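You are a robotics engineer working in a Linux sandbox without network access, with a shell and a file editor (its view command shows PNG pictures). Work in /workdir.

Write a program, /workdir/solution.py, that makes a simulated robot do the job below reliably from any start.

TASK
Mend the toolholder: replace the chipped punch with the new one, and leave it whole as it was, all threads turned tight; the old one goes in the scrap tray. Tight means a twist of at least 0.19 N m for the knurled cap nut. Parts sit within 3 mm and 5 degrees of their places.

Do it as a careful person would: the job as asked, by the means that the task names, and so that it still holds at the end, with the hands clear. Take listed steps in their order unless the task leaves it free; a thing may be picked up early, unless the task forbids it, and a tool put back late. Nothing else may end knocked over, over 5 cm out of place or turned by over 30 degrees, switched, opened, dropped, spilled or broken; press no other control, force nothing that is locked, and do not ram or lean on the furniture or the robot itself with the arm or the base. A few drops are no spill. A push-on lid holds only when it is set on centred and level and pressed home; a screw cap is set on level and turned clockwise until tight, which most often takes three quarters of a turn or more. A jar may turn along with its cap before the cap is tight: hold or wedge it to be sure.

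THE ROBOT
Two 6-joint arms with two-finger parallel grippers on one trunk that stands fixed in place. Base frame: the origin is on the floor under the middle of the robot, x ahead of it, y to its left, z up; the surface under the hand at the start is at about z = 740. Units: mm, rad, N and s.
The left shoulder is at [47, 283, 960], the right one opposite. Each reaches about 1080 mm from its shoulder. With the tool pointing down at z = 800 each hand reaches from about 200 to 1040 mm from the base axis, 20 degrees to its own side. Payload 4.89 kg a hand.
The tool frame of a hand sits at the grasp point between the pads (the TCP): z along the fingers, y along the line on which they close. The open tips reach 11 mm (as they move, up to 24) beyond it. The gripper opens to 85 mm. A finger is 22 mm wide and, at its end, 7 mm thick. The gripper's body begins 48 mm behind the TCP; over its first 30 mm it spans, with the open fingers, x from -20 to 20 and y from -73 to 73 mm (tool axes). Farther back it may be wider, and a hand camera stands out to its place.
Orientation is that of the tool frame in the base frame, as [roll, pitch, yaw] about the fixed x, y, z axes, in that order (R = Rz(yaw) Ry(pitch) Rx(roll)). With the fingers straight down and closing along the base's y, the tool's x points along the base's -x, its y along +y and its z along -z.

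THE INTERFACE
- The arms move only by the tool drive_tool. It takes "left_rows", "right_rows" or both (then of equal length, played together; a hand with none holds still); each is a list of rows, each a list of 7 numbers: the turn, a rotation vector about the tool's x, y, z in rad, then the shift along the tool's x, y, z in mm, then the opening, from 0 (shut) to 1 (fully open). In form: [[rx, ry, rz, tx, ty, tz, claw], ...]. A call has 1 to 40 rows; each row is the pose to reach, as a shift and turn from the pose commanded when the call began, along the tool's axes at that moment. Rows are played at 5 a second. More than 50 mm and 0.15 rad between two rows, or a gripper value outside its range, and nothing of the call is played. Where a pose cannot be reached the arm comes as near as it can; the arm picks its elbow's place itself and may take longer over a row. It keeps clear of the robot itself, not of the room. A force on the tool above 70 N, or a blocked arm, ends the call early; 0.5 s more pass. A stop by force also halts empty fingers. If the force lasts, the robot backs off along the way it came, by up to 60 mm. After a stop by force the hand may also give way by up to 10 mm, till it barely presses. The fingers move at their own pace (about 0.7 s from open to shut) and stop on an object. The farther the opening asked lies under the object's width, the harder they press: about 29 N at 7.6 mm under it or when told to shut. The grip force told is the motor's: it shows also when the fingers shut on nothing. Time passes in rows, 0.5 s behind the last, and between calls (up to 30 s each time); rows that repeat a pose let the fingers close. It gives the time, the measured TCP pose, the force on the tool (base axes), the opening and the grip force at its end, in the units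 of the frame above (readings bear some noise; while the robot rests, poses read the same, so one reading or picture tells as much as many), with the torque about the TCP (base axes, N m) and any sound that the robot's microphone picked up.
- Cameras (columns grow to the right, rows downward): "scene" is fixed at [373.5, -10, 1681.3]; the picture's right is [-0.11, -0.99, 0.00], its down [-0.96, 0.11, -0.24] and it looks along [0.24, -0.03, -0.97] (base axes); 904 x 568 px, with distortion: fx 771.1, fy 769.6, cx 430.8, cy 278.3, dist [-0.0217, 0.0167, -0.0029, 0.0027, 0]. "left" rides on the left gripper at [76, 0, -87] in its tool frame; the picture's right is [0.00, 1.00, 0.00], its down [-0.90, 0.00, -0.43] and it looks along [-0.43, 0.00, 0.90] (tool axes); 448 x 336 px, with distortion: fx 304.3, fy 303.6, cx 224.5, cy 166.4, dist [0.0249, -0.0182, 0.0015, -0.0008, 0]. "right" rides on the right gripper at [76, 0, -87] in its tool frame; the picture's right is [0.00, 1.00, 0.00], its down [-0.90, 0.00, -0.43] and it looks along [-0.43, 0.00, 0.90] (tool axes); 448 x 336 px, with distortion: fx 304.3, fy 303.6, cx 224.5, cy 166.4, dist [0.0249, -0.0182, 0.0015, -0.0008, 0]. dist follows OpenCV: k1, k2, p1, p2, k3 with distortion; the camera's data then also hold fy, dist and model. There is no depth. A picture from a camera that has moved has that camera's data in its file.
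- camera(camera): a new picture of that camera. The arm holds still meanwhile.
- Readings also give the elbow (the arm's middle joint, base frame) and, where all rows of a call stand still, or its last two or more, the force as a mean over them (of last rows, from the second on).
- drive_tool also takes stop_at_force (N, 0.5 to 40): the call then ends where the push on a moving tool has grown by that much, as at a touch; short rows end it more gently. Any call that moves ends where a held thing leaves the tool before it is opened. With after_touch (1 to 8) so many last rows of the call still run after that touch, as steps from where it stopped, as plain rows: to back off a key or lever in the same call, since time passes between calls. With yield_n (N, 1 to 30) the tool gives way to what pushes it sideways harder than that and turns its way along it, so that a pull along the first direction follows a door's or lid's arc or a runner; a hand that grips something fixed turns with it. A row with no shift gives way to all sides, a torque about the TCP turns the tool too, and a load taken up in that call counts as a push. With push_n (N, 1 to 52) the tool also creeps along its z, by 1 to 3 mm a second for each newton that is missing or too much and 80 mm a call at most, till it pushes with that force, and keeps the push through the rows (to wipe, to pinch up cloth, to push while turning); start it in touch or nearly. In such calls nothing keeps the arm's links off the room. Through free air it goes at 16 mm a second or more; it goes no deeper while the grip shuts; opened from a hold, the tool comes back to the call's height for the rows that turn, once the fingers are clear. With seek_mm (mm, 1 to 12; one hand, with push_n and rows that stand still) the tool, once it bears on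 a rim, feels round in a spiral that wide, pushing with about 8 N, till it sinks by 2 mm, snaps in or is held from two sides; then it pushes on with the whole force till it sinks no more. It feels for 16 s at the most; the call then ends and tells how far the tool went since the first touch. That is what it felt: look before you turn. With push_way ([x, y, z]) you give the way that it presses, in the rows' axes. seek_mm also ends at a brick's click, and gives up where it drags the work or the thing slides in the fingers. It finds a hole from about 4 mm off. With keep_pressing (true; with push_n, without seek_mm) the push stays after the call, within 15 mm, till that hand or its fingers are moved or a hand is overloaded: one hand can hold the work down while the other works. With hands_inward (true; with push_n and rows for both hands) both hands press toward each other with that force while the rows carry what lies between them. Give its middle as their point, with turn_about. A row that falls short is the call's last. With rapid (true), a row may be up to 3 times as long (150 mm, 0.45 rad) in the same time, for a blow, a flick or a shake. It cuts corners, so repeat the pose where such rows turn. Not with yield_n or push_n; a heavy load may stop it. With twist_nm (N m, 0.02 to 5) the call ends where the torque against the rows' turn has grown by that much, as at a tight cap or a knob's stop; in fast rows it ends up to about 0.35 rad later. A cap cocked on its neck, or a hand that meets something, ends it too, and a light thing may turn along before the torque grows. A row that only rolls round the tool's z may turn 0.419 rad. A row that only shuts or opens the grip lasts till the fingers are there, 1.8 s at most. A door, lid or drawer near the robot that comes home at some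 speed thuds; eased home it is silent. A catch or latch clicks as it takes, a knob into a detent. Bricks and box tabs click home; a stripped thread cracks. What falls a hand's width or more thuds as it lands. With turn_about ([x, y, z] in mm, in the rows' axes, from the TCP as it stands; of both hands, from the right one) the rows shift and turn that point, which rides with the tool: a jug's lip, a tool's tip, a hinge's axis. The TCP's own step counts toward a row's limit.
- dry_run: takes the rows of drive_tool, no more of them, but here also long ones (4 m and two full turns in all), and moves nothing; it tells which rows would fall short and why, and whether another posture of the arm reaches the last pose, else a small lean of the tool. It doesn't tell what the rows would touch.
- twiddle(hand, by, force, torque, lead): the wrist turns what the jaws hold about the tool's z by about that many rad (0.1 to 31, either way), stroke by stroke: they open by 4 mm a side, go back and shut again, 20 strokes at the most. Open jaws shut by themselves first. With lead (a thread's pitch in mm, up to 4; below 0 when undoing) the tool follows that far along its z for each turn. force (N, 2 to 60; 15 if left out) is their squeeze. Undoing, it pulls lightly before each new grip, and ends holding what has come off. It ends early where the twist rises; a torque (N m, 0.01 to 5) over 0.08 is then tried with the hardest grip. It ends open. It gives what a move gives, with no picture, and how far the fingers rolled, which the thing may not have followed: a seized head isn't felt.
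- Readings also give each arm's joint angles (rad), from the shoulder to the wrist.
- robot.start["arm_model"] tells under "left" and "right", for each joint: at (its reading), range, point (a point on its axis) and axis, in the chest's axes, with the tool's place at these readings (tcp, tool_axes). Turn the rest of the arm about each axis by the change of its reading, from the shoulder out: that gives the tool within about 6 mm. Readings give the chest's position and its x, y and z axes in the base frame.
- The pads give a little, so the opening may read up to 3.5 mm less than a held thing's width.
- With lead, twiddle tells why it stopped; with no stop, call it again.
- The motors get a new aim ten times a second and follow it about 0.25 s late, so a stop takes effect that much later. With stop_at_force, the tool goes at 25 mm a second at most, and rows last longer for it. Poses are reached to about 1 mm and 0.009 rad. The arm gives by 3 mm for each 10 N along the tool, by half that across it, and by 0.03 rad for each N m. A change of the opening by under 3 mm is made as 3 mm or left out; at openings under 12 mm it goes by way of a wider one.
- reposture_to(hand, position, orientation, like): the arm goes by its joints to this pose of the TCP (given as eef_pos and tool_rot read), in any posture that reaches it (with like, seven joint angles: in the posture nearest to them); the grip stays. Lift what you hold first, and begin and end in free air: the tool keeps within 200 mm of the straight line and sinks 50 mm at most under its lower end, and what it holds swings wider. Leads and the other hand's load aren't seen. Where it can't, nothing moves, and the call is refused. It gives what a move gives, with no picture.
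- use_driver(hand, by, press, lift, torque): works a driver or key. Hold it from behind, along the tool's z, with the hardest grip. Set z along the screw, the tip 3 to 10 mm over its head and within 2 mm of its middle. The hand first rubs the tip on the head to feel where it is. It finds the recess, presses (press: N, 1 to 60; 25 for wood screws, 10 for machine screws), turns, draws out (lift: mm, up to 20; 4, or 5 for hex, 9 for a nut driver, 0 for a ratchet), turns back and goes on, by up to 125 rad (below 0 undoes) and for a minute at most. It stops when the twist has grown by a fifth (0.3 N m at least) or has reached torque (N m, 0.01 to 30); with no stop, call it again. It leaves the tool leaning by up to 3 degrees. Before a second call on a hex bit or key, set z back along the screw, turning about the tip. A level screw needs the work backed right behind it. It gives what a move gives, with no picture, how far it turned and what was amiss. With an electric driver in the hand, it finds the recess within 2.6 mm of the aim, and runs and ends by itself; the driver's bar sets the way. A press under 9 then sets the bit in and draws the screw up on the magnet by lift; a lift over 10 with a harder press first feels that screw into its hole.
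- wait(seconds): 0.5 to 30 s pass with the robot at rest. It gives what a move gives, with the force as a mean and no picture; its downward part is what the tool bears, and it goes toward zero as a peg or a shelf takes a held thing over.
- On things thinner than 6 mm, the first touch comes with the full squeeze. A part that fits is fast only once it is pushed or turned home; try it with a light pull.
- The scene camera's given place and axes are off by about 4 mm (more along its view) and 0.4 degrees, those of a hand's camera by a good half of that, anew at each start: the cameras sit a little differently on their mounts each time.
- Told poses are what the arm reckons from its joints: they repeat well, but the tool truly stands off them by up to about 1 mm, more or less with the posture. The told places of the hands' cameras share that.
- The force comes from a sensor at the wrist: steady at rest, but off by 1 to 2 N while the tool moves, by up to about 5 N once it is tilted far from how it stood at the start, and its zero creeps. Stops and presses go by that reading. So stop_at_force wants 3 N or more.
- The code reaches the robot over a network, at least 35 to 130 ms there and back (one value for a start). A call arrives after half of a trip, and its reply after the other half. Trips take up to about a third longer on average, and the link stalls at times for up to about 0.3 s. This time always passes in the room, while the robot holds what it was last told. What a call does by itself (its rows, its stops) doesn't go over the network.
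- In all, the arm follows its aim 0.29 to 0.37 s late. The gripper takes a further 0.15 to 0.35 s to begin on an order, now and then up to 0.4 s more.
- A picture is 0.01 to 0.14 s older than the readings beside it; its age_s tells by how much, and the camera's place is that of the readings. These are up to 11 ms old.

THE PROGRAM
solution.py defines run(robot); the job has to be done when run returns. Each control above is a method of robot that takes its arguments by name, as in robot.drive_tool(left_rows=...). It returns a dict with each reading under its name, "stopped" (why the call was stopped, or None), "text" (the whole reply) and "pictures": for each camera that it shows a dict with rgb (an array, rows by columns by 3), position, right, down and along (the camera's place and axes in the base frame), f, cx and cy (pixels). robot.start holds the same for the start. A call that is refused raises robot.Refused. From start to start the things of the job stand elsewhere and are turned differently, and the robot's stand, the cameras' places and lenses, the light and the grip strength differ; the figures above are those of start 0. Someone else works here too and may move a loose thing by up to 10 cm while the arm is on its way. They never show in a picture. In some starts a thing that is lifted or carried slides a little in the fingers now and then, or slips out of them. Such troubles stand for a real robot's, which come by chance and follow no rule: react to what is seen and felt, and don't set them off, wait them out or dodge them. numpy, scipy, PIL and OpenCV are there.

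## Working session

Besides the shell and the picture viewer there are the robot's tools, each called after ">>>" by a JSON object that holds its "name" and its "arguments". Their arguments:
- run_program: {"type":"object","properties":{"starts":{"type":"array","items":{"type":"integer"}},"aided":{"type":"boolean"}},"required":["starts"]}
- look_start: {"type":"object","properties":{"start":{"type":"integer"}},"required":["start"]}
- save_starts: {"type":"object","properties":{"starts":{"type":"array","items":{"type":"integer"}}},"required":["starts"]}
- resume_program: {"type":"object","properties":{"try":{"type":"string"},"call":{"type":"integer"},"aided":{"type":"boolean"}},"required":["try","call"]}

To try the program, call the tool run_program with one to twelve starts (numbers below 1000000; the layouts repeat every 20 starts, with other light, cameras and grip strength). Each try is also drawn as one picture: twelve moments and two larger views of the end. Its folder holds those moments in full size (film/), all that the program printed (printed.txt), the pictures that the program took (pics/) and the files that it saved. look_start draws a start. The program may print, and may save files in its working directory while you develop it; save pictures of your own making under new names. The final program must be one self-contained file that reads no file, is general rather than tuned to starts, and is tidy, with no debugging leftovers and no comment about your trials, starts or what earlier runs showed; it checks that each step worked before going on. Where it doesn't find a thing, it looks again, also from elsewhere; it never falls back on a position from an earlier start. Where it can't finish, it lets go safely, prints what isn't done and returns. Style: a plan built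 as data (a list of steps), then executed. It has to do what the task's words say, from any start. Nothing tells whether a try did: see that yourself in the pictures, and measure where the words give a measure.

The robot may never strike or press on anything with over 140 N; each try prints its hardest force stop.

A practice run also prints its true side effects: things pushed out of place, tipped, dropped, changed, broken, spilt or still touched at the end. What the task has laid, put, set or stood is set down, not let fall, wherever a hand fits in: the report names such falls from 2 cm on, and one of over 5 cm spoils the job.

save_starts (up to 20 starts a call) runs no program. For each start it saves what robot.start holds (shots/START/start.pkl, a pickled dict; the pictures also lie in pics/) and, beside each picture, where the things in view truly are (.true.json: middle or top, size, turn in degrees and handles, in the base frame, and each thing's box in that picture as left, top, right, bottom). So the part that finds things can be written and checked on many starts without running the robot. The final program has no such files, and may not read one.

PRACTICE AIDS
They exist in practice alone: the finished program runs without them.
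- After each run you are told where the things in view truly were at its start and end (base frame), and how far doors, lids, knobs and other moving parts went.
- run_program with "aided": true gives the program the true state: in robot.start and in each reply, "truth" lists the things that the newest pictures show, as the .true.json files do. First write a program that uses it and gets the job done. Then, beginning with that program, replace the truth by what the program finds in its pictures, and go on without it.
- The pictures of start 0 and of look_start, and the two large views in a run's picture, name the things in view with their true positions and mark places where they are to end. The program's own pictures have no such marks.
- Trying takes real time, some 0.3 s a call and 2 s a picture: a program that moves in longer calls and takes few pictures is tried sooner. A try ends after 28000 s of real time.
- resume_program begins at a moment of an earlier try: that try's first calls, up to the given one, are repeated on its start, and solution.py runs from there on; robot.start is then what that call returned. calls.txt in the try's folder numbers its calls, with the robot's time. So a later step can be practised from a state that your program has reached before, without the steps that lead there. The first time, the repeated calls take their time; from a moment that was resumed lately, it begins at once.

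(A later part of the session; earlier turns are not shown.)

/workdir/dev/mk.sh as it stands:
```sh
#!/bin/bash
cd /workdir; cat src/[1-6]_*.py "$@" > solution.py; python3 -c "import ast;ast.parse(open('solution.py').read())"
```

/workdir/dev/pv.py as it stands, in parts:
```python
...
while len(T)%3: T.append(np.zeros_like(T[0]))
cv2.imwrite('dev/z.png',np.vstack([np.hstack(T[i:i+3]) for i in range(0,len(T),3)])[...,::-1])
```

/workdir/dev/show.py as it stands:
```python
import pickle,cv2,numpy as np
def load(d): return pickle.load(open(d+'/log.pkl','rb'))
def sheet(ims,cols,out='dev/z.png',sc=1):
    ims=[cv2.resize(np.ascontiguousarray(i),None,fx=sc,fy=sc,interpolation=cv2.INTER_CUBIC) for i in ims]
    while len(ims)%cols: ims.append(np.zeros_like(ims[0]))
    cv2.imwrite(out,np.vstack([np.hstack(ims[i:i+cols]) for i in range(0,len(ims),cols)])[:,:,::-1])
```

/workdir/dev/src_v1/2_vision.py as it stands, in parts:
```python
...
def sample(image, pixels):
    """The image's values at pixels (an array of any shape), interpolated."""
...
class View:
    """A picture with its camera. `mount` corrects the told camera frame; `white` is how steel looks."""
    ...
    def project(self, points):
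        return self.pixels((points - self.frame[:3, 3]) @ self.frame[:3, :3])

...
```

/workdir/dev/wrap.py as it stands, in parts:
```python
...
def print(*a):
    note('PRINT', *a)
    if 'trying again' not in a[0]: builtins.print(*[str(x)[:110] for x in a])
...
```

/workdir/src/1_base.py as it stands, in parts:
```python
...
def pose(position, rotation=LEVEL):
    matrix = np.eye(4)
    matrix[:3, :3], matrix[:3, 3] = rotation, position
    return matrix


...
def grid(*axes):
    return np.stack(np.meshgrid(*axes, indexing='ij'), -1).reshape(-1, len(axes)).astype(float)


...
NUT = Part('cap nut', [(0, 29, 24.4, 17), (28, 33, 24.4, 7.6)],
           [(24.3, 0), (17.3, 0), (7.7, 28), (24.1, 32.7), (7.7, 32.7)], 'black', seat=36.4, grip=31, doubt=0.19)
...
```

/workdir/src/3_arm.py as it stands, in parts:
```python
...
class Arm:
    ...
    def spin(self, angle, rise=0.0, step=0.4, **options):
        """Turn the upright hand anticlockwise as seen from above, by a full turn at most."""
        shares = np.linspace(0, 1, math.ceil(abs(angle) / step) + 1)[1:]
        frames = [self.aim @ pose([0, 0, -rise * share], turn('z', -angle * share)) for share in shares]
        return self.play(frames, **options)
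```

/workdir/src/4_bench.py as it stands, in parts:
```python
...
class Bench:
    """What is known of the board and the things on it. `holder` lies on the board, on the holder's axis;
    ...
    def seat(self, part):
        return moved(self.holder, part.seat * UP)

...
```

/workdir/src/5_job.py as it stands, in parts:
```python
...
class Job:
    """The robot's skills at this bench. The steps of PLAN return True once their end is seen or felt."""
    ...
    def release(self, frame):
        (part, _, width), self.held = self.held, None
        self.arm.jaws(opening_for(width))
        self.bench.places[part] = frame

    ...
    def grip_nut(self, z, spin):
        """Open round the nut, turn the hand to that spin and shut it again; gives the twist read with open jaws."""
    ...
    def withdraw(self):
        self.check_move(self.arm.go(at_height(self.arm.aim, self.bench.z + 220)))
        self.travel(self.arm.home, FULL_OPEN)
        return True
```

>>> {"name": "run_program", "arguments": {"starts": [1010,1011,1012,1013,1014,1015,1016,1017,1018,1019,1020,1021]}}

```text
start 1010: the program ran to its end; ended at 527 s after 222 calls; force stops 0; side effects: none; picture: runs/031_start1010/film.png
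truly, at the start (base frame, mm): punch middle [609.0, 155.0, 789.0], turned 45.0 degrees; knurled cap nut middle [610.0, 60.0, 805.0], turned -90.0 degrees; chipped punch middle [610.0, 60.0, 807.0], turned -90.0 degrees; holder scrap top [620.0, -135.0, 756.0], turned -90.0 degrees; scrap tray middle [620.0, -135.0, 766.0], turned -90.0 degrees; toolholder middle [610.0, 60.0, 774.0], turned -90.0 degrees; toolholder board middle [610.0, 60.0, 749.0], turned -90.0 degrees; toolholder leaflet middle [865.0, 88.0, 873.0], turned -91.0 degrees
truly, at the end (base frame, mm): punch middle [610.0, 60.0, 807.0], turned 44.0 degrees; knurled cap nut middle [610.0, 60.0, 804.0], turned -179.0 degrees; chipped punch middle [624.0, -137.0, 765.0], turned -22.0 degrees; holder scrap top [620.0, -135.0, 756.0], turned -90.0 degrees; cloth middle [526.0, -620.0, 761.0], its own corners [[436.0, -705.0, 750.0], [436.0, -599.0, 747.0], [604.0, -615.0, 741.0], [538.0, -723.0, 746.0]], 23% lying open; toolholder middle [610.0, 60.0, 774.0], turned -91.0 degrees; toolholder board middle [610.0, 60.0, 749.0], turned -90.0 degrees
The toolholder is mended.

start 1011: the program ran to its end; ended at 537 s after 233 calls; force stops 0; side effects: none; picture: runs/031_start1011/film.png
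truly, at the start (base frame, mm): punch middle [755.0, 135.0, 789.0], turned -53.0 degrees; knurled cap nut middle [660.0, 60.0, 805.0], turned -90.0 degrees; chipped punch middle [660.0, 60.0, 807.0], turned -90.0 degrees; holder scrap top [670.0, -135.0, 756.0], turned -90.0 degrees; scrap tray middle [670.0, -135.0, 766.0], turned -90.0 degrees; toolholder middle [660.0, 60.0, 774.0], turned -90.0 degrees; toolholder board middle [660.0, 60.0, 749.0], turned -90.0 degrees; toolholder leaflet middle [911.0, 76.0, 873.0], turned -91.0 degrees
truly, at the end (base frame, mm): punch middle [660.0, 60.0, 807.0], turned -55.0 degrees; knurled cap nut middle [660.0, 60.0, 804.0], turned 180.0 degrees; chipped punch middle [672.0, -137.0, 765.0], turned -21.0 degrees; holder scrap top [670.0, -135.0, 756.0], turned -90.0 degrees; toolholder middle [660.0, 60.0, 774.0], turned -91.0 degrees; toolholder board middle [660.0, 60.0, 749.0], turned -90.0 degrees; cloth middle [576.0, -620.0, 761.0], its own corners [[486.0, -705.0, 750.0], [486.0, -599.0, 747.0], [654.0, -615.0, 741.0], [588.0, -723.0, 746.0]], 23% lying open; toolholder leaflet middle [911.0, 76.0, 873.0], turned -91.0 degrees
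take off the washer: the washer slipped out; trying again
The toolholder is mended.

start 1012: the program ran to its end; ended at 498 s after 223 calls; force stops 0; side effects: none; picture: runs/031_start1012/film.png
truly, at the start (base frame, mm): punch middle [687.0, 141.0, 789.0], turned -97.0 degrees; knurled cap nut middle [660.0, 60.0, 805.0], turned -90.0 degrees; chipped punch middle [660.0, 60.0, 807.0], turned -90.0 degrees; holder scrap top [670.0, -135.0, 756.0], turned -90.0 degrees; scrap tray middle [670.0, -135.0, 766.0], turned -90.0 degrees; toolholder middle [660.0, 60.0, 774.0], turned -90.0 degrees; toolholder board middle [660.0, 60.0, 749.0], turned -90.0 degrees; toolholder leaflet middle [916.0, 84.0, 873.0], turned -89.0 degrees
truly, at the end (base frame, mm): punch middle [660.0, 59.0, 807.0], turned -97.0 degrees; knurled cap nut middle [660.0, 60.0, 804.0], turned 166.0 degrees; chipped punch middle [672.0, -137.0, 765.0], turned -20.0 degrees; holder scrap top [670.0, -135.0, 756.0], turned -90.0 degrees; cloth middle [576.0, -620.0, 761.0], its own corners [[486.0, -705.0, 750.0], [486.0, -599.0, 747.0], [654.0, -615.0, 741.0], [588.0, -723.0, 746.0]], 23% lying open; toolholder middle [660.0, 60.0, 774.0], turned -91.0 degrees; toolholder board middle [660.0, 60.0, 749.0], turned -90.0 degrees; toolholder leaflet middle [916.0, 84.0, 873.0], turned -89.0 degrees
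The toolholder is mended.

start 1013: the program ran to its end; ended at 547 s after 235 calls; force stops 0; side effects: none; picture: runs/031_start1013/film.png
truly, at the start (base frame, mm): punch middle [644.0, 229.0, 789.0], turned 102.0 degrees; knurled cap nut middle [660.0, 10.0, 805.0], turned -90.0 degrees; chipped punch middle [660.0, 10.0, 807.0], turned -90.0 degrees; holder scrap top [670.0, -185.0, 756.0], turned -90.0 degrees; scrap tray middle [670.0, -185.0, 766.0], turned -90.0 degrees; toolholder middle [660.0, 10.0, 774.0], turned -90.0 degrees; toolholder board middle [660.0, 10.0, 749.0], turned -90.0 degrees; toolholder leaflet middle [912.0, 50.0, 873.0], turned -92.0 degrees
truly, at the end (base frame, mm): punch middle [660.0, 10.0, 807.0], turned 101.0 degrees; knurled cap nut middle [660.0, 10.0, 804.0], turned 178.0 degrees; chipped punch middle [668.0, -186.0, 765.0], turned -21.0 degrees; holder scrap top [670.0, -185.0, 756.0], turned -90.0 degrees; toolholder middle [660.0, 10.0, 774.0], turned -91.0 degrees; toolholder board middle [660.0, 10.0, 749.0], turned -90.0 degrees; cloth middle [576.0, -670.0, 761.0], its own corners [[486.0, -755.0, 750.0], [486.0, -649.0, 747.0], [654.0, -665.0, 741.0], [588.0, -773.0, 746.0]], 23% lying open; toolholder leaflet middle [912.0, 50.0, 873.0], turned -92.0 degrees
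The toolholder is mended.

start 1014: the program ran to its end; ended at 521 s after 221 calls; force stops 0; side effects: none; picture: runs/031_start1014/film.png
truly, at the start (base frame, mm): punch middle [736.0, -102.0, 789.0], turned 27.0 degrees; knurled cap nut middle [660.0, -40.0, 805.0], turned -90.0 degrees; chipped punch middle [660.0, -40.0, 807.0], turned -90.0 degrees; holder scrap top [670.0, -235.0, 756.0], turned -90.0 degrees; scrap tray middle [670.0, -235.0, 766.0], turned -90.0 degrees; toolholder middle [660.0, -40.0, 774.0], turned -90.0 degrees; toolholder board middle [660.0, -40.0, 749.0], turned -90.0 degrees; toolholder leaflet middle [910.0, 4.0, 873.0], turned -91.0 degrees
truly, at the end (base frame, mm): punch middle [660.0, -40.0, 807.0], turned 26.0 degrees; knurled cap nut middle [660.0, -40.0, 804.0], turned -167.0 degrees; chipped punch middle [670.0, -235.0, 765.0], turned -21.0 degrees; holder scrap top [670.0, -235.0, 756.0], turned -90.0 degrees; cloth middle [576.0, -720.0, 761.0], its own corners [[486.0, -805.0, 750.0], [486.0, -699.0, 747.0], [654.0, -714.0, 741.0], [588.0, -823.0, 746.0]], 23% lying open; toolholder middle [660.0, -40.0, 774.0], turned -91.0 degrees; toolholder board middle [660.0, -40.0, 749.0], turned -90.0 degrees; toolholder leaflet middle [910.0, 4.0, 873.0], turned -91.0 degrees
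The toolholder is mended.

start 1015: the program ran to its end; ended at 546 s after 234 calls; force stops 0; side effects: none; picture: runs/031_start1015/film.png
truly, at the start (base frame, mm): punch middle [659.0, 160.0, 789.0], turned -121.0 degrees; knurled cap nut middle [660.0, 60.0, 805.0], turned -90.0 degrees; chipped punch middle [660.0, 60.0, 807.0], turned -90.0 degrees; holder scrap top [670.0, -135.0, 756.0], turned -90.0 degrees; scrap tray middle [670.0, -135.0, 766.0], turned -90.0 degrees; toolholder middle [660.0, 60.0, 774.0], turned -90.0 degrees; toolholder board middle [660.0, 60.0, 749.0], turned -90.0 degrees; toolholder leaflet middle [918.0, 141.0, 873.0], turned -88.0 degrees
truly, at the end (base frame, mm): punch middle [660.0, 59.0, 807.0], turned -121.0 degrees; knurled cap nut middle [660.0, 60.0, 804.0], turned -179.0 degrees; chipped punch middle [667.0, -135.0, 765.0], turned -22.0 degrees; holder scrap top [670.0, -135.0, 756.0], turned -90.0 degrees; cloth middle [576.0, -620.0, 761.0], its own corners [[486.0, -705.0, 750.0], [486.0, -599.0, 747.0], [654.0, -615.0, 741.0], [588.0, -723.0, 746.0]], 23% lying open; toolholder middle [660.0, 60.0, 774.0], turned -91.0 degrees; toolholder board middle [660.0, 60.0, 749.0], turned -90.0 degrees; toolholder leaflet middle [918.0, 141.0, 873.0], turned -88.0 degrees
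set the cap nut on: the cap nut slipped out; trying again
The toolholder is mended.

start 1016: the program ran to its end; ended at 561 s after 251 calls; force stops 0; side effects: none; picture: runs/031_start1016/film.png
truly, at the start (base frame, mm): punch middle [641.0, -33.0, 789.0], turned 50.0 degrees; knurled cap nut middle [610.0, 60.0, 805.0], turned -90.0 degrees; chipped punch middle [610.0, 60.0, 807.0], turned -90.0 degrees; holder scrap top [620.0, -135.0, 756.0], turned -90.0 degrees; scrap tray middle [620.0, -135.0, 766.0], turned -90.0 degrees; toolholder middle [610.0, 60.0, 774.0], turned -90.0 degrees; toolholder board middle [610.0, 60.0, 749.0], turned -90.0 degrees
truly, at the end (base frame, mm): punch middle [610.0, 61.0, 807.0], turned 49.0 degrees; knurled cap nut middle [610.0, 60.0, 804.0], turned 179.0 degrees; chipped punch middle [620.0, -135.0, 765.0], turned 19.0 degrees; holder scrap top [620.0, -135.0, 756.0], turned -90.0 degrees; cloth middle [526.0, -620.0, 761.0], its own corners [[436.0, -705.0, 750.0], [436.0, -599.0, 747.0], [604.0, -615.0, 741.0], [538.0, -723.0, 746.0]], 23% lying open; toolholder middle [610.0, 60.0, 774.0], turned -91.0 degrees; toolholder board middle [610.0, 60.0, 749.0], turned -90.0 degrees
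put the sleeve back: the jaws did not close on the sleeve; trying again
The toolholder is mended.

start 1017: the program ran to its end; ended at 523 s after 228 calls; force stops 0; side effects: none; picture: runs/031_start1017/film.png
truly, at the start (base frame, mm): punch middle [620.0, 168.0, 789.0], turned -17.0 degrees; knurled cap nut middle [610.0, 10.0, 805.0], turned -90.0 degrees; chipped punch middle [610.0, 10.0, 807.0], turned -90.0 degrees; holder scrap top [620.0, -185.0, 756.0], turned -90.0 degrees; scrap tray middle [620.0, -185.0, 766.0], turned -90.0 degrees; toolholder middle [610.0, 10.0, 774.0], turned -90.0 degrees; toolholder board middle [610.0, 10.0, 749.0], turned -90.0 degrees; toolholder leaflet middle [870.0, 4.0, 873.0], turned -92.0 degrees
truly, at the end (base frame, mm): punch middle [610.0, 10.0, 807.0], turned -18.0 degrees; knurled cap nut middle [610.0, 10.0, 804.0], turned -165.0 degrees; chipped punch middle [622.0, -186.0, 765.0], turned -22.0 degrees; holder scrap top [620.0, -185.0, 756.0], turned -90.0 degrees; cloth middle [526.0, -670.0, 761.0], its own corners [[436.0, -755.0, 750.0], [436.0, -649.0, 747.0], [604.0, -665.0, 741.0], [538.0, -773.0, 746.0]], 23% lying open; toolholder middle [610.0, 10.0, 774.0], turned -91.0 degrees; toolholder board middle [610.0, 10.0, 749.0], turned -90.0 degrees; toolholder leaflet middle [870.0, 4.0, 873.0], turned -92.0 degrees
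The toolholder is mended.

start 1018: the program ran to its end; ended at 559 s after 236 calls; force stops 0; side effects: none; picture: runs/031_start1018/film.png
truly, at the start (base frame, mm): punch middle [775.0, 204.0, 771.0], turned -17.0 degrees; knurled cap nut middle [610.0, 10.0, 805.0], turned -90.0 degrees; chipped punch middle [610.0, 10.0, 807.0], turned -90.0 degrees; holder scrap top [620.0, -185.0, 756.0], turned -90.0 degrees; scrap tray middle [620.0, -185.0, 766.0], turned -90.0 degrees; toolholder leaflet middle [876.0, 10.0, 873.0], turned -90.0 degrees; toolholder middle [610.0, 10.0, 774.0], turned -90.0 degrees; toolholder board middle [610.0, 10.0, 749.0], turned -90.0 degrees
truly, at the end (base frame, mm): punch middle [610.0, 10.0, 807.0], turned -42.0 degrees; knurled cap nut middle [610.0, 10.0, 804.0], turned -167.0 degrees; chipped punch middle [618.0, -184.0, 765.0], turned -21.0 degrees; holder scrap top [620.0, -185.0, 756.0], turned -90.0 degrees; cloth middle [526.0, -670.0, 761.0], its own corners [[436.0, -755.0, 750.0], [436.0, -649.0, 747.0], [604.0, -665.0, 741.0], [538.0, -773.0, 746.0]], 23% lying open; toolholder middle [610.0, 10.0, 774.0], turned -91.0 degrees; toolholder board middle [610.0, 10.0, 749.0], turned -90.0 degrees
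The toolholder is mended.

start 1019: the program ran to its end; ended at 521 s after 223 calls; force stops 0; side effects: none; picture: runs/031_start1019/film.png
truly, at the start (base frame, mm): punch middle [751.0, 330.0, 789.0], turned 174.0 degrees; knurled cap nut middle [660.0, 110.0, 805.0], turned -90.0 degrees; chipped punch middle [660.0, 110.0, 807.0], turned -90.0 degrees; holder scrap top [670.0, -85.0, 756.0], turned -90.0 degrees; scrap tray middle [670.0, -85.0, 766.0], turned -90.0 degrees; toolholder middle [660.0, 110.0, 774.0], turned -90.0 degrees; toolholder board middle [660.0, 110.0, 749.0], turned -90.0 degrees
truly, at the end (base frame, mm): punch middle [661.0, 111.0, 807.0], turned 173.0 degrees; knurled cap nut middle [660.0, 111.0, 804.0], turned 174.0 degrees; chipped punch middle [665.0, -96.0, 765.0], turned -21.0 degrees; holder scrap top [670.0, -85.0, 756.0], turned -90.0 degrees; cloth middle [576.0, -570.0, 761.0], its own corners [[486.0, -655.0, 750.0], [486.0, -549.0, 747.0], [654.0, -565.0, 741.0], [588.0, -673.0, 746.0]], 23% lying open; toolholder middle [660.0, 111.0, 774.0], turned -91.0 degrees; toolholder board middle [660.0, 110.0, 749.0], turned -90.0 degrees
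The toolholder is mended.

start 1020: the program ran to its end; ended at 525 s after 222 calls; force stops 0; side effects: none; picture: runs/031_start1020/film.png
truly, at the start (base frame, mm): punch middle [629.0, 145.0, 789.0], turned 171.0 degrees; knurled cap nut middle [610.0, 10.0, 805.0], turned -90.0 degrees; chipped punch middle [610.0, 10.0, 807.0], turned -90.0 degrees; holder scrap top [620.0, -185.0, 756.0], turned -90.0 degrees; scrap tray middle [620.0, -185.0, 766.0], turned -90.0 degrees; toolholder middle [610.0, 10.0, 774.0], turned -90.0 degrees; toolholder board middle [610.0, 10.0, 749.0], turned -90.0 degrees; toolholder leaflet middle [866.0, -9.0, 873.0], turned -89.0 degrees
truly, at the end (base frame, mm): punch middle [610.0, 9.0, 807.0], turned 170.0 degrees; knurled cap nut middle [610.0, 10.0, 804.0], turned -164.0 degrees; chipped punch middle [623.0, -187.0, 765.0], turned -22.0 degrees; holder scrap top [620.0, -185.0, 756.0], turned -90.0 degrees; cloth middle [526.0, -670.0, 761.0], its own corners [[436.0, -755.0, 750.0], [436.0, -649.0, 747.0], [604.0, -665.0, 741.0], [538.0, -773.0, 746.0]], 23% lying open; toolholder middle [610.0, 10.0, 774.0], turned -91.0 degrees; toolholder board middle [610.0, 10.0, 749.0], turned -90.0 degrees; toolholder leaflet middle [866.0, -9.0, 873.0], turned -89.0 degrees
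The toolholder is mended.

start 1021: the program ran to its end; ended at 518 s after 222 calls; force stops 0; side effects: none; picture: runs/031_start1021/film.png
truly, at the start (base frame, mm): punch middle [715.0, 131.0, 789.0], turned 31.0 degrees; knurled cap nut middle [660.0, 10.0, 805.0], turned -90.0 degrees; chipped punch middle [660.0, 10.0, 807.0], turned -90.0 degrees; holder scrap top [670.0, -185.0, 756.0], turned -90.0 degrees; scrap tray middle [670.0, -185.0, 766.0], turned -90.0 degrees; toolholder middle [660.0, 10.0, 774.0], turned -90.0 degrees; toolholder board middle [660.0, 10.0, 749.0], turned -90.0 degrees; toolholder leaflet middle [908.0, 86.0, 873.0], turned -90.0 degrees
truly, at the end (base frame, mm): punch middle [660.0, 11.0, 807.0], turned 31.0 degrees; knurled cap nut middle [660.0, 10.0, 804.0], turned 180.0 degrees; chipped punch middle [671.0, -184.0, 765.0], turned -20.0 degrees; holder scrap top [670.0, -185.0, 756.0], turned -90.0 degrees; toolholder middle [660.0, 10.0, 774.0], turned -91.0 degrees; cloth middle [576.0, -670.0, 761.0], its own corners [[486.0, -755.0, 750.0], [486.0, -649.0, 747.0], [654.0, -665.0, 741.0], [588.0, -773.0, 746.0]], 23% lying open; toolholder board middle [660.0, 10.0, 749.0], turned -90.0 degrees; toolholder leaflet middle [908.0, 86.0, 873.0], turned -90.0 degrees
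The toolholder is mended.
```

```bash
cd /workdir && tail -2 runs/031_start1020/calls.txt && cat > dev/x.py <<'E'

def run(robot):
    job = Job(robot); job.bench = Bench(pose([610, 10, 752]))
    def angle():
        return [t['turn'] if 'turn' in t else t for t in robot.camera(camera='left').get('truth', []) if 'nut' in t['name']]
    idle = job.grip_nut(752 + 36, 1.0)
    print('gripped', angle())
    for i in range(9):
        job.arm.spin(-0.012)
        print('%.3f N m' % (job.arm.twist - idle), angle())
    job.release(job.bench.seat(NUT)); job.withdraw()
E
dev/mk.sh dev/x.py
```

```text
221 521.7 s drive_tool
222 524.5 s drive_tool
```

>>> {"name": "resume_program", "arguments": {"try": "031_start1020", "call": 222, "aided": true}}

```text
start 1020: the program ran to its end; ended at 549 s after 25 calls; force stops 0; side effects: none; picture: runs/032_start1020/film.png
truly, at the start (base frame, mm): punch middle [629.0, 145.0, 789.0], turned 171.0 degrees; knurled cap nut middle [610.0, 10.0, 805.0], turned -90.0 degrees; chipped punch middle [610.0, 10.0, 807.0], turned -90.0 degrees; holder scrap top [620.0, -185.0, 756.0], turned -90.0 degrees; scrap tray middle [620.0, -185.0, 766.0], turned -90.0 degrees; toolholder middle [610.0, 10.0, 774.0], turned -90.0 degrees; toolholder board middle [610.0, 10.0, 749.0], turned -90.0 degrees; toolholder leaflet middle [866.0, -9.0, 873.0], turned -89.0 degrees
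truly, at the end (base frame, mm): punch middle [610.0, 10.0, 807.0], turned 170.0 degrees; thrust washer middle [611.0, 9.0, 812.0], turned -91.0 degrees; knurled cap nut middle [610.0, 10.0, 804.0], turned -166.0 degrees; chipped punch middle [623.0, -187.0, 765.0], turned -22.0 degrees; holder scrap top [620.0, -185.0, 756.0], turned -90.0 degrees; cloth middle [526.0, -670.0, 761.0], its own corners [[436.0, -755.0, 750.0], [436.0, -649.0, 747.0], [604.0, -665.0, 741.0], [538.0, -773.0, 746.0]], 23% lying open; toolholder middle [610.0, 10.0, 774.0], turned -91.0 degrees; toolholder board middle [610.0, 10.0, 749.0], turned -90.0 degrees; toolholder leaflet middle [866.0, -9.0, 873.0], turned -89.0 degrees
gripped [{'name': 'knurled cap nut', 'centre': [610.0, 10.0, 804.0], 'size': [49.0, 49.0, 33.0], 'yaw': -164.0, 'tilt': 0, 'foot_top_z': [788.0, 821.0]}]
0.220 N m [{'name': 'knurled cap nut', 'centre': [610.0, 10.0, 804.0], 'size': [49.0, 49.0, 33.0], 'yaw': -164.0, 'tilt': 0, 'foot_top_z': [788.0, 821.0]}]
0.300 N m [{'name': 'knurled cap nut', 'centre': [610.0, 10.0, 804.0], 'size': [49.0, 49.0, 33.0], 'yaw': -164.0, 'tilt': 0, 'foot_top_z': [788.0, 821.0]}]
0.400 N m [{'name': 'knurled cap nut', 'centre': [610.0, 10.0, 804.0], 'size': [49.0, 49.0, 33.0], 'yaw': -164.0, 'tilt': 0, 'foot_top_z': [788.0, 821.0]}]
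0.420 N m [{'name': 'knurled cap nut', 'centre': [610.0, 10.0, 804.0], 'size': [49.0, 49.0, 33.0], 'yaw': -165.0, 'tilt': 0, 'foot_top_z': [788.0, 821.0]}]
0.380 N m [{'name': 'knurled cap nut', 'centre': [610.0, 10.0, 804.0], 'size': [49.0, 49.0, 33.0], 'yaw': -165.0, 'tilt': 0, 'foot_top_z': [788.0, 821.0]}]
0.400 N m [{'name': 'knurled cap nut', 'centre': [610.0, 10.0, 804.0], 'size': [49.0, 49.0, 33.0], 'yaw': -166.0, 'tilt': 0, 'foot_top_z': [788.0, 821.0]}]
0.230 N m [{'name': 'knurled cap nut', 'centre': [610.0, 10.0, 804.0], 'size': [49.0, 49.0, 33.0], 'yaw': -166.0, 'tilt': 0, 'foot_top_z': [788.0, 821.0]}]
0.440 N m [{'name': 'knurled cap nut', 'centre': [610.0, 10.0, 804.0], 'size': [49.0, 49.0, 33.0], 'yaw': -166.0, 'tilt': 0, 'foot_top_z': [788.0, 821.0]}]
0.410 N m [{'name': 'knurled cap nut', 'centre': [610.0, 10.0, 804.0], 'size': [49.0, 49.0, 33.0], 'yaw': -166.0, 'tilt': 0, 'foot_top_z': [788.0, 821.0]}]
```

```bash
cd /workdir && dev/mk.sh && cmp solution.py dev/solution_v2.py && echo same
```

```text
same
```

>>> {"name": "run_program", "arguments": {"starts": [1022,1023,1024,1025,1026,1027,1028,1029,1030,1031,1032,1033]}}

```text
start 1022: the program ran to its end; ended at 539 s after 235 calls; force stops 0; side effects: none; picture: runs/033_start1022/film.png
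truly, at the start (base frame, mm): punch middle [673.0, -165.0, 789.0], turned 19.0 degrees; knurled cap nut middle [610.0, -90.0, 805.0], turned -90.0 degrees; chipped punch middle [610.0, -90.0, 807.0], turned -90.0 degrees; holder scrap top [620.0, -285.0, 756.0], turned -90.0 degrees; scrap tray middle [620.0, -285.0, 766.0], turned -90.0 degrees; toolholder leaflet middle [863.0, -166.0, 873.0], turned -91.0 degrees; toolholder middle [610.0, -90.0, 774.0], turned -90.0 degrees; toolholder board middle [610.0, -90.0, 749.0], turned -90.0 degrees
truly, at the end (base frame, mm): punch middle [610.0, -89.0, 807.0], turned 18.0 degrees; knurled cap nut middle [610.0, -90.0, 804.0], turned -162.0 degrees; chipped punch middle [617.0, -284.0, 765.0], turned -22.0 degrees; holder scrap top [620.0, -285.0, 756.0], turned -90.0 degrees; toolholder middle [610.0, -90.0, 774.0], turned -91.0 degrees; toolholder board middle [610.0, -90.0, 749.0], turned -90.0 degrees; cloth middle [526.0, -770.0, 761.0], its own corners [[436.0, -855.0, 750.0], [436.0, -749.0, 747.0], [604.0, -764.0, 741.0], [538.0, -873.0, 746.0]], 23% lying open; scrap tray middle [620.0, -285.0, 766.0], turned -90.0 degrees
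take off the washer: the washer slipped out; trying again
put the sleeve back: the sleeve slipped out; trying again
The toolholder is mended.

start 1023: the program ran to its end; ended at 567 s after 239 calls; force stops 0; side effects: none; picture: runs/033_start1023/film.png
truly, at the start (base frame, mm): punch middle [937.0, 125.0, 789.0], turned 66.0 degrees; knurled cap nut middle [860.0, 60.0, 805.0], turned -90.0 degrees; chipped punch middle [860.0, 60.0, 807.0], turned -90.0 degrees; holder scrap top [870.0, -135.0, 756.0], turned -90.0 degrees; scrap tray middle [870.0, -135.0, 766.0], turned -90.0 degrees
truly, at the end (base frame, mm): punch middle [860.0, 61.0, 807.0], turned 65.0 degrees; knurled cap nut middle [860.0, 61.0, 804.0], turned 179.0 degrees; chipped punch middle [868.0, -133.0, 765.0], turned -1.0 degrees; holder scrap top [870.0, -135.0, 756.0], turned -90.0 degrees
The toolholder is mended.

start 1024: the program ran to its end; ended at 562 s after 239 calls; force stops 0; side effects: none; picture: runs/033_start1024/film.png
truly, at the start (base frame, mm): punch middle [631.0, 234.0, 789.0], turned -125.0 degrees; knurled cap nut middle [660.0, 110.0, 805.0], turned -90.0 degrees; chipped punch middle [660.0, 110.0, 807.0], turned -90.0 degrees; holder scrap top [670.0, -85.0, 756.0], turned -90.0 degrees; scrap tray middle [670.0, -85.0, 766.0], turned -90.0 degrees; toolholder middle [660.0, 110.0, 774.0], turned -90.0 degrees; toolholder board middle [660.0, 110.0, 749.0], turned -90.0 degrees
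truly, at the end (base frame, mm): punch middle [660.0, 110.0, 807.0], turned -126.0 degrees; knurled cap nut middle [660.0, 110.0, 804.0], turned -180.0 degrees; chipped punch middle [669.0, -85.0, 764.0], turned -21.0 degrees; holder scrap top [670.0, -85.0, 756.0], turned -90.0 degrees; cloth middle [576.0, -570.0, 761.0], its own corners [[486.0, -655.0, 750.0], [486.0, -549.0, 747.0], [654.0, -565.0, 741.0], [588.0, -673.0, 746.0]], 23% lying open; toolholder middle [660.0, 110.0, 774.0], turned -91.0 degrees; toolholder board middle [660.0, 110.0, 749.0], turned -90.0 degrees
put the sleeve back: the jaws did not close on the sleeve; trying again
The toolholder is mended.

start 1025: the program ran to its end; ended at 499 s after 225 calls; force stops 0; side effects: none; picture: runs/033_start1025/film.png
truly, at the start (base frame, mm): punch middle [778.0, 183.0, 789.0], turned 158.0 degrees; knurled cap nut middle [660.0, 60.0, 805.0], turned -90.0 degrees; chipped punch middle [660.0, 60.0, 807.0], turned -90.0 degrees; holder scrap top [670.0, -135.0, 756.0], turned -90.0 degrees; scrap tray middle [670.0, -135.0, 766.0], turned -90.0 degrees; toolholder middle [660.0, 60.0, 774.0], turned -90.0 degrees; toolholder board middle [660.0, 60.0, 749.0], turned -90.0 degrees
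truly, at the end (base frame, mm): punch middle [660.0, 60.0, 807.0], turned 157.0 degrees; knurled cap nut middle [660.0, 60.0, 804.0], turned 179.0 degrees; chipped punch middle [671.0, -136.0, 765.0], turned -21.0 degrees; holder scrap top [670.0, -135.0, 756.0], turned -90.0 degrees; cloth middle [576.0, -620.0, 761.0], its own corners [[486.0, -705.0, 750.0], [486.0, -599.0, 747.0], [654.0, -615.0, 741.0], [588.0, -723.0, 746.0]], 23% lying open; toolholder middle [660.0, 60.0, 774.0], turned -91.0 degrees; toolholder board middle [660.0, 60.0, 749.0], turned -90.0 degrees
The toolholder is mended.

start 1026: the program ran to its end; ended at 517 s after 220 calls; force stops 0; side effects: none; picture: runs/033_start1026/film.png
truly, at the start (base frame, mm): punch middle [725.0, -50.0, 789.0], turned -1.0 degrees; knurled cap nut middle [660.0, -40.0, 805.0], turned -90.0 degrees; chipped punch middle [660.0, -40.0, 807.0], turned -90.0 degrees; holder scrap top [670.0, -235.0, 756.0], turned -90.0 degrees; toolholder middle [660.0, -40.0, 774.0], turned -90.0 degrees; toolholder board middle [660.0, -40.0, 749.0], turned -90.0 degrees; scrap tray middle [670.0, -235.0, 766.0], turned -90.0 degrees; toolholder leaflet middle [914.0, -49.0, 873.0], turned -88.0 degrees
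truly, at the end (base frame, mm): punch middle [660.0, -40.0, 807.0], turned -3.0 degrees; knurled cap nut middle [660.0, -40.0, 804.0], turned -167.0 degrees; chipped punch middle [674.0, -236.0, 765.0], turned -22.0 degrees; holder scrap top [670.0, -235.0, 756.0], turned -90.0 degrees; toolholder middle [660.0, -40.0, 774.0], turned -91.0 degrees; toolholder board middle [660.0, -40.0, 749.0], turned -90.0 degrees; cloth middle [576.0, -720.0, 761.0], its own corners [[486.0, -805.0, 750.0], [486.0, -699.0, 747.0], [654.0, -715.0, 741.0], [588.0, -823.0, 746.0]], 23% lying open; toolholder leaflet middle [914.0, -49.0, 873.0], turned -88.0 degrees
The toolholder is mended.

start 1027: the program ran to its end; ended at 509 s after 232 calls; force stops 0; side effects: none; picture: runs/033_start1027/film.png
truly, at the start (base frame, mm): punch middle [729.0, 80.0, 789.0], turned -56.0 degrees; knurled cap nut middle [710.0, -90.0, 805.0], turned -90.0 degrees; chipped punch middle [710.0, -90.0, 807.0], turned -90.0 degrees; holder scrap top [720.0, -285.0, 756.0], turned -90.0 degrees; toolholder middle [710.0, -90.0, 774.0], turned -90.0 degrees; scrap tray middle [720.0, -285.0, 766.0], turned -90.0 degrees; toolholder board middle [710.0, -90.0, 749.0], turned -90.0 degrees; toolholder leaflet middle [965.0, -40.0, 873.0], turned -91.0 degrees
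truly, at the end (base frame, mm): punch middle [710.0, -90.0, 807.0], turned -57.0 degrees; knurled cap nut middle [710.0, -90.0, 804.0], turned -171.0 degrees; chipped punch middle [718.0, -284.0, 765.0], turned -21.0 degrees; holder scrap top [720.0, -285.0, 756.0], turned -90.0 degrees; toolholder middle [710.0, -90.0, 774.0], turned -91.0 degrees; toolholder board middle [710.0, -90.0, 749.0], turned -90.0 degrees; toolholder leaflet middle [965.0, -40.0, 873.0], turned -91.0 degrees; cloth middle [626.0, -770.0, 761.0], its own corners [[536.0, -855.0, 750.0], [536.0, -749.0, 747.0], [704.0, -765.0, 741.0], [638.0, -873.0, 746.0]], 23% lying open
The toolholder is mended.

start 1028: the program ran to its end; ended at 509 s after 220 calls; force stops 0; side effects: none; picture: runs/033_start1028/film.png
truly, at the start (base frame, mm): punch middle [694.0, 26.0, 789.0], turned 117.0 degrees; knurled cap nut middle [660.0, 110.0, 805.0], turned -90.0 degrees; chipped punch middle [660.0, 110.0, 807.0], turned -90.0 degrees; holder scrap top [670.0, -85.0, 756.0], turned -90.0 degrees; toolholder middle [660.0, 110.0, 774.0], turned -90.0 degrees; toolholder board middle [660.0, 110.0, 749.0], turned -90.0 degrees; scrap tray middle [670.0, -85.0, 766.0], turned -90.0 degrees; toolholder leaflet middle [923.0, 126.0, 873.0], turned -90.0 degrees
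truly, at the end (base frame, mm): punch middle [660.0, 110.0, 807.0], turned 119.0 degrees; knurled cap nut middle [660.0, 110.0, 804.0], turned -180.0 degrees; chipped punch middle [668.0, -84.0, 765.0], turned -20.0 degrees; holder scrap top [670.0, -85.0, 756.0], turned -90.0 degrees; toolholder middle [660.0, 110.0, 774.0], turned -91.0 degrees; cloth middle [576.0, -570.0, 761.0], its own corners [[486.0, -655.0, 750.0], [486.0, -549.0, 747.0], [654.0, -565.0, 741.0], [588.0, -673.0, 746.0]], 23% lying open; toolholder board middle [660.0, 110.0, 749.0], turned -90.0 degrees; toolholder leaflet middle [923.0, 126.0, 873.0], turned -90.0 degrees
The toolholder is mended.

start 1029: the program ran to its end; ended at 522 s after 221 calls; force stops 0; side effects: none; picture: runs/033_start1029/film.png
truly, at the start (base frame, mm): punch middle [732.0, 219.0, 789.0], turned 76.0 degrees; knurled cap nut middle [610.0, 10.0, 805.0], turned -90.0 degrees; chipped punch middle [610.0, 10.0, 807.0], turned -90.0 degrees; holder scrap top [620.0, -185.0, 756.0], turned -90.0 degrees; scrap tray middle [620.0, -185.0, 766.0], turned -90.0 degrees; toolholder leaflet middle [859.0, -58.0, 873.0], turned -90.0 degrees; toolholder middle [610.0, 10.0, 774.0], turned -90.0 degrees; toolholder board middle [610.0, 10.0, 749.0], turned -90.0 degrees
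truly, at the end (base frame, mm): punch middle [610.0, 11.0, 807.0], turned 77.0 degrees; knurled cap nut middle [610.0, 11.0, 804.0], turned -167.0 degrees; chipped punch middle [615.0, -198.0, 765.0], turned -20.0 degrees; holder scrap top [620.0, -185.0, 756.0], turned -90.0 degrees; cloth middle [526.0, -670.0, 761.0], its own corners [[436.0, -755.0, 750.0], [436.0, -649.0, 747.0], [604.0, -665.0, 741.0], [538.0, -773.0, 746.0]], 23% lying open
The toolholder is mended.

start 1030: the program ran to its end; ended at 532 s after 234 calls; force stops 0; side effects: none; picture: runs/033_start1030/film.png
truly, at the start (base frame, mm): punch middle [609.0, 155.0, 789.0], turned 45.0 degrees; knurled cap nut middle [610.0, 60.0, 805.0], turned -90.0 degrees; chipped punch middle [610.0, 60.0, 807.0], turned -90.0 degrees; holder scrap top [620.0, -135.0, 756.0], turned -90.0 degrees; scrap tray middle [620.0, -135.0, 766.0], turned -90.0 degrees; toolholder middle [610.0, 60.0, 774.0], turned -90.0 degrees; toolholder leaflet middle [865.0, 88.0, 873.0], turned -91.0 degrees; toolholder board middle [610.0, 60.0, 749.0], turned -90.0 degrees
truly, at the end (base frame, mm): punch middle [610.0, 60.0, 807.0], turned 44.0 degrees; knurled cap nut middle [610.0, 60.0, 804.0], turned 179.0 degrees; chipped punch middle [622.0, -137.0, 765.0], turned -21.0 degrees; holder scrap top [620.0, -135.0, 756.0], turned -90.0 degrees; cloth middle [526.0, -620.0, 761.0], its own corners [[436.0, -705.0, 750.0], [436.0, -599.0, 747.0], [604.0, -615.0, 741.0], [538.0, -723.0, 746.0]], 23% lying open; toolholder middle [610.0, 60.0, 774.0], turned -91.0 degrees; toolholder leaflet middle [865.0, 88.0, 873.0], turned -91.0 degrees; toolholder board middle [610.0, 60.0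, 749.0], turned -90.0 degrees
put the washer back: the washer slipped out; trying again
The toolholder is mended.

start 1031: the program ran to its end; ended at 537 s after 238 calls; force stops 0; side effects: none; picture: runs/033_start1031/film.png
truly, at the start (base frame, mm): punch middle [755.0, 135.0, 789.0], turned -53.0 degrees; knurled cap nut middle [660.0, 60.0, 805.0], turned -90.0 degrees; chipped punch middle [660.0, 60.0, 807.0], turned -90.0 degrees; holder scrap top [670.0, -135.0, 756.0], turned -90.0 degrees; scrap tray middle [670.0, -135.0, 766.0], turned -90.0 degrees; toolholder middle [660.0, 60.0, 774.0], turned -90.0 degrees; toolholder board middle [660.0, 60.0, 749.0], turned -90.0 degrees; toolholder leaflet middle [911.0, 76.0, 873.0], turned -91.0 degrees
truly, at the end (base frame, mm): punch middle [660.0, 60.0, 807.0], turned -54.0 degrees; knurled cap nut middle [660.0, 60.0, 804.0], turned -180.0 degrees; chipped punch middle [669.0, -135.0, 765.0], turned -21.0 degrees; holder scrap top [670.0, -135.0, 756.0], turned -90.0 degrees; toolholder middle [660.0, 60.0, 774.0], turned -91.0 degrees; toolholder leaflet middle [911.0, 76.0, 873.0], turned -91.0 degrees; toolholder board middle [660.0, 60.0, 749.0], turned -90.0 degrees; cloth middle [576.0, -620.0, 761.0], its own corners [[486.0, -705.0, 750.0], [486.0, -599.0, 747.0], [654.0, -614.0, 741.0], [588.0, -723.0, 746.0]], 23% lying open
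put the sleeve back: the jaws did not close on the sleeve; trying again
The toolholder is mended.

start 1032: the program ran to its end; ended at 518 s after 221 calls; force stops 0; side effects: none; picture: runs/033_start1032/film.png
truly, at the start (base frame, mm): punch middle [687.0, 141.0, 789.0], turned -97.0 degrees; knurled cap nut middle [660.0, 60.0, 805.0], turned -90.0 degrees; chipped punch middle [660.0, 60.0, 807.0], turned -90.0 degrees; holder scrap top [670.0, -135.0, 756.0], turned -90.0 degrees; toolholder middle [660.0, 60.0, 774.0], turned -90.0 degrees; toolholder board middle [660.0, 60.0, 749.0], turned -90.0 degrees; scrap tray middle [670.0, -135.0, 766.0], turned -90.0 degrees; toolholder leaflet middle [916.0, 84.0, 873.0], turned -89.0 degrees
truly, at the end (base frame, mm): punch middle [660.0, 60.0, 807.0], turned -98.0 degrees; knurled cap nut middle [660.0, 60.0, 804.0], turned 180.0 degrees; chipped punch middle [674.0, -137.0, 765.0], turned -22.0 degrees; holder scrap top [670.0, -135.0, 756.0], turned -90.0 degrees; toolholder middle [660.0, 60.0, 774.0], turned -91.0 degrees; toolholder board middle [660.0, 60.0, 749.0], turned -90.0 degrees; cloth middle [576.0, -620.0, 761.0], its own corners [[486.0, -705.0, 750.0], [486.0, -599.0, 747.0], [654.0, -615.0, 741.0], [588.0, -723.0, 746.0]], 23% lying open; toolholder leaflet middle [916.0, 84.0, 873.0], turned -89.0 degrees
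The toolholder is mended.

start 1033: the program ran to its end; ended at 542 s after 226 calls; force stops 0; side effects: none; picture: runs/033_start1033/film.png
truly, at the start (base frame, mm): punch middle [644.0, 229.0, 789.0], turned 102.0 degrees; knurled cap nut middle [660.0, 10.0, 805.0], turned -90.0 degrees; chipped punch middle [660.0, 10.0, 807.0], turned -90.0 degrees; holder scrap top [670.0, -185.0, 756.0], turned -90.0 degrees; scrap tray middle [670.0, -185.0, 766.0], turned -90.0 degrees; toolholder middle [660.0, 10.0, 774.0], turned -90.0 degrees; toolholder leaflet middle [912.0, 50.0, 873.0], turned -92.0 degrees; toolholder board middle [660.0, 10.0, 749.0], turned -90.0 degrees
truly, at the end (base frame, mm): punch middle [660.0, 10.0, 807.0], turned 101.0 degrees; knurled cap nut middle [660.0, 10.0, 804.0], turned 180.0 degrees; chipped punch middle [671.0, -186.0, 765.0], turned -22.0 degrees; holder scrap top [670.0, -185.0, 756.0], turned -90.0 degrees; toolholder middle [660.0, 10.0, 774.0], turned -91.0 degrees; toolholder leaflet middle [912.0, 50.0, 873.0], turned -92.0 degrees; cloth middle [576.0, -670.0, 761.0], its own corners [[486.0, -755.0, 750.0], [486.0, -649.0, 747.0], [654.0, -665.0, 741.0], [588.0, -773.0, 746.0]], 23% lying open; toolholder board middle [660.0, 10.0, 749.0], turned -90.0 degrees
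The toolholder is mended.
```

```bash
cd /workdir && cat > dev/t5.py <<'E'
from lib import *
rows=[]
for run,h in (('031_start1016',(610,60)),('033_start1024',(660,110)),('033_start1031',(660,60))):
    fs=sorted(glob.glob(f'runs/{run}/pics/*_left.png')); tiles=[]
    for f in fs:
        n=int(f.split('/')[-1][:3])
        if not 168<=n<=200: continue
        j=json.load(open(f[:-3]+'json')); j['rgb']=cv2.imread(f)
        v=View(j); s=np.arange(-220,220,2.0)
        P=(grid(-s[35:-35],-s,[752])+[*h,0]).reshape(-1,len(s),3); px=v.project(P)
        im=(sample(v.rgb,px)*sample(v.clear,px)[...,None]).astype(np.uint8).copy()
        cv2.putText(im,f'{run[-4:]} #{n}',(3,14),0,0.45,(0,255,255),1); tiles.append(im)
    tiles=tiles[:6]
    while len(tiles)<6: tiles.append(np.zeros_like(tiles[0]))
    rows.append(np.hstack(tiles))
cv2.imwrite('dev/z.png',np.vstack(rows))
E
python3 dev/t5.py
```

```text
(no output)
```

View /workdir/dev/z.png

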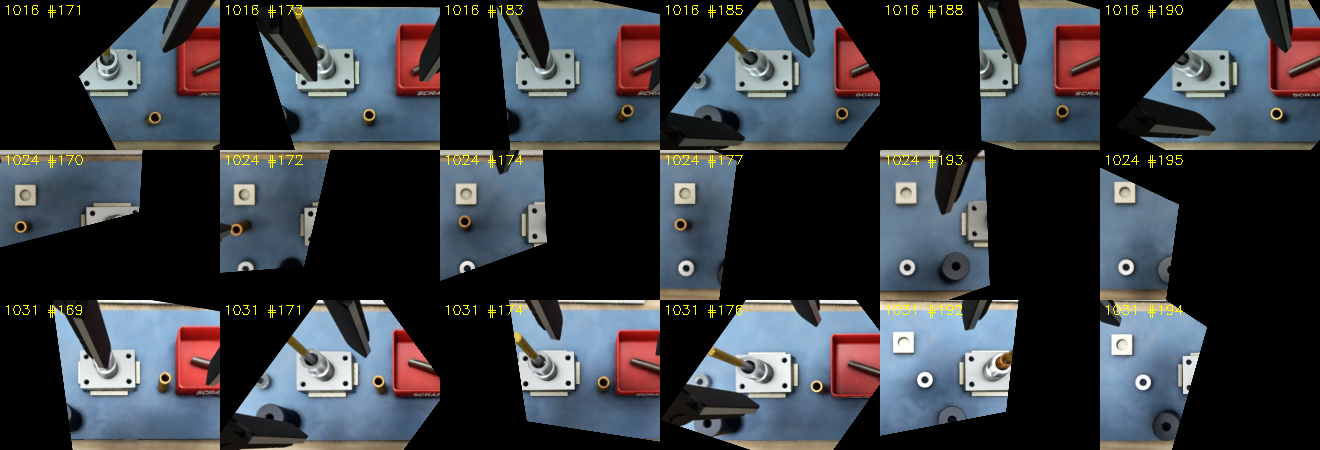

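View /workdir/runs/033_start1022/film.png

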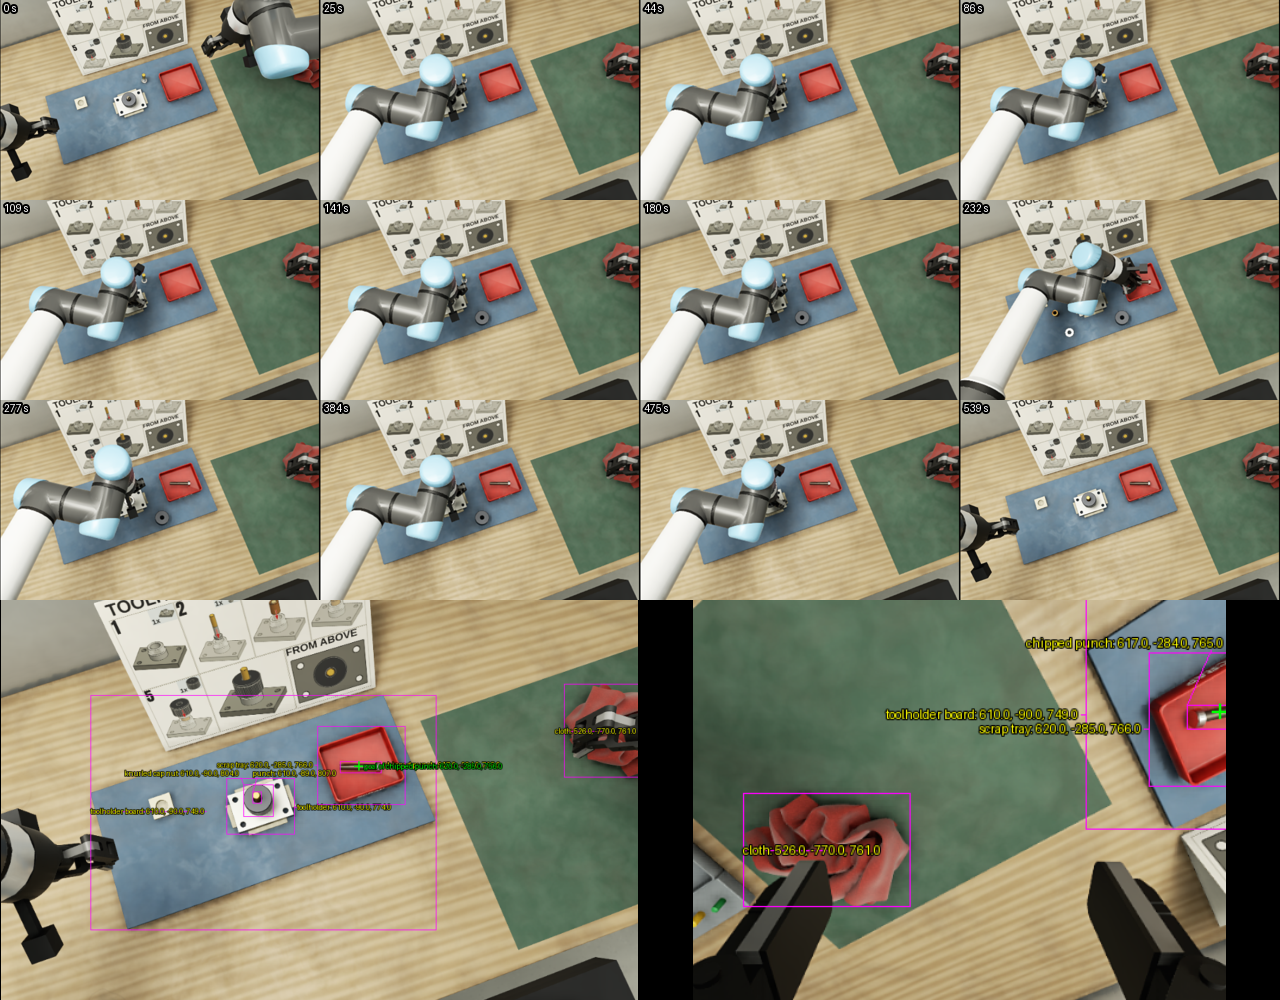

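```bash
cd /workdir && sed -i 's/168<=n<=200/154<=n<=180/' dev/t5.py && python3 dev/t5.py; cmp solution.py dev/solution_v2.py && echo "final file unchanged"; grep -h "trying again" runs/031_*/printed.txt runs/033_*/printed.txt | sort | uniq -c; grep -l "slipped" runs/031_*/printed.txt runs/033_*/printed.txt | wc -l; tail -45 solution.py
```

```text
final file unchanged
      3 put the sleeve back: the jaws did not close on the sleeve; trying again
      1 put the sleeve back: the sleeve slipped out; trying again
      1 put the washer back: the washer slipped out; trying again
      1 set the cap nut on: the cap nut slipped out; trying again
      2 take off the washer: the washer slipped out; trying again
4


Step = namedtuple('Step', 'words action things')

PLAN = [
    Step('find the toolholder', Job.find_holder, ()),
    Step('find the scrap tray', Job.find_scrap_tray, ()),
    Step('find the new punch', Job.find_spare, ()),
    Step('unscrew the cap nut and put it aside', Job.take_off, (NUT,)),
    Step('take off the washer', Job.take_off, (WASHER,)),
    Step('take off the sleeve', Job.take_off, (SLEEVE,)),
    Step('lay the chipped punch in the scrap tray', Job.scrap, (OLD,)),
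    Step('put in the new punch', Job.fit_in, (NEW,)),
    Step('put the sleeve back', Job.fit_in, (SLEEVE,)),
    Step('put the washer back', Job.fit_in, (WASHER,)),
    Step('set the cap nut on', Job.fit_in, (NUT,)),
    Step('turn the cap nut tight', Job.tighten, ()),
    Step('see that the chipped punch still lies in the tray', Job.scrap, (OLD,)),
    Step('take the hand away', Job.withdraw, ()),
]


def carry_out(job, step):
    for job.round in range(ROUNDS):
        try:
            if step.action(job, *step.things):
                return
        except (Mishap, job.robot.Refused) as mishap:
            print(f'{step.words}: {mishap}; trying again')
            job.setbacks += 1
            job.recover()
    raise Stuck(f'it did not work in {ROUNDS} rounds')


def run(robot):
    job = Job(robot)
    for number, step in enumerate(PLAN):
        try:
            carry_out(job, step)
        except Exception as reason:
            with suppress(robot.Refused):
                job.recover()
            print(f'Stopped: {reason}. Not done:', '; '.join(later.words for later in PLAN[number:]))
            return
    print('The toolholder is mended.')
```

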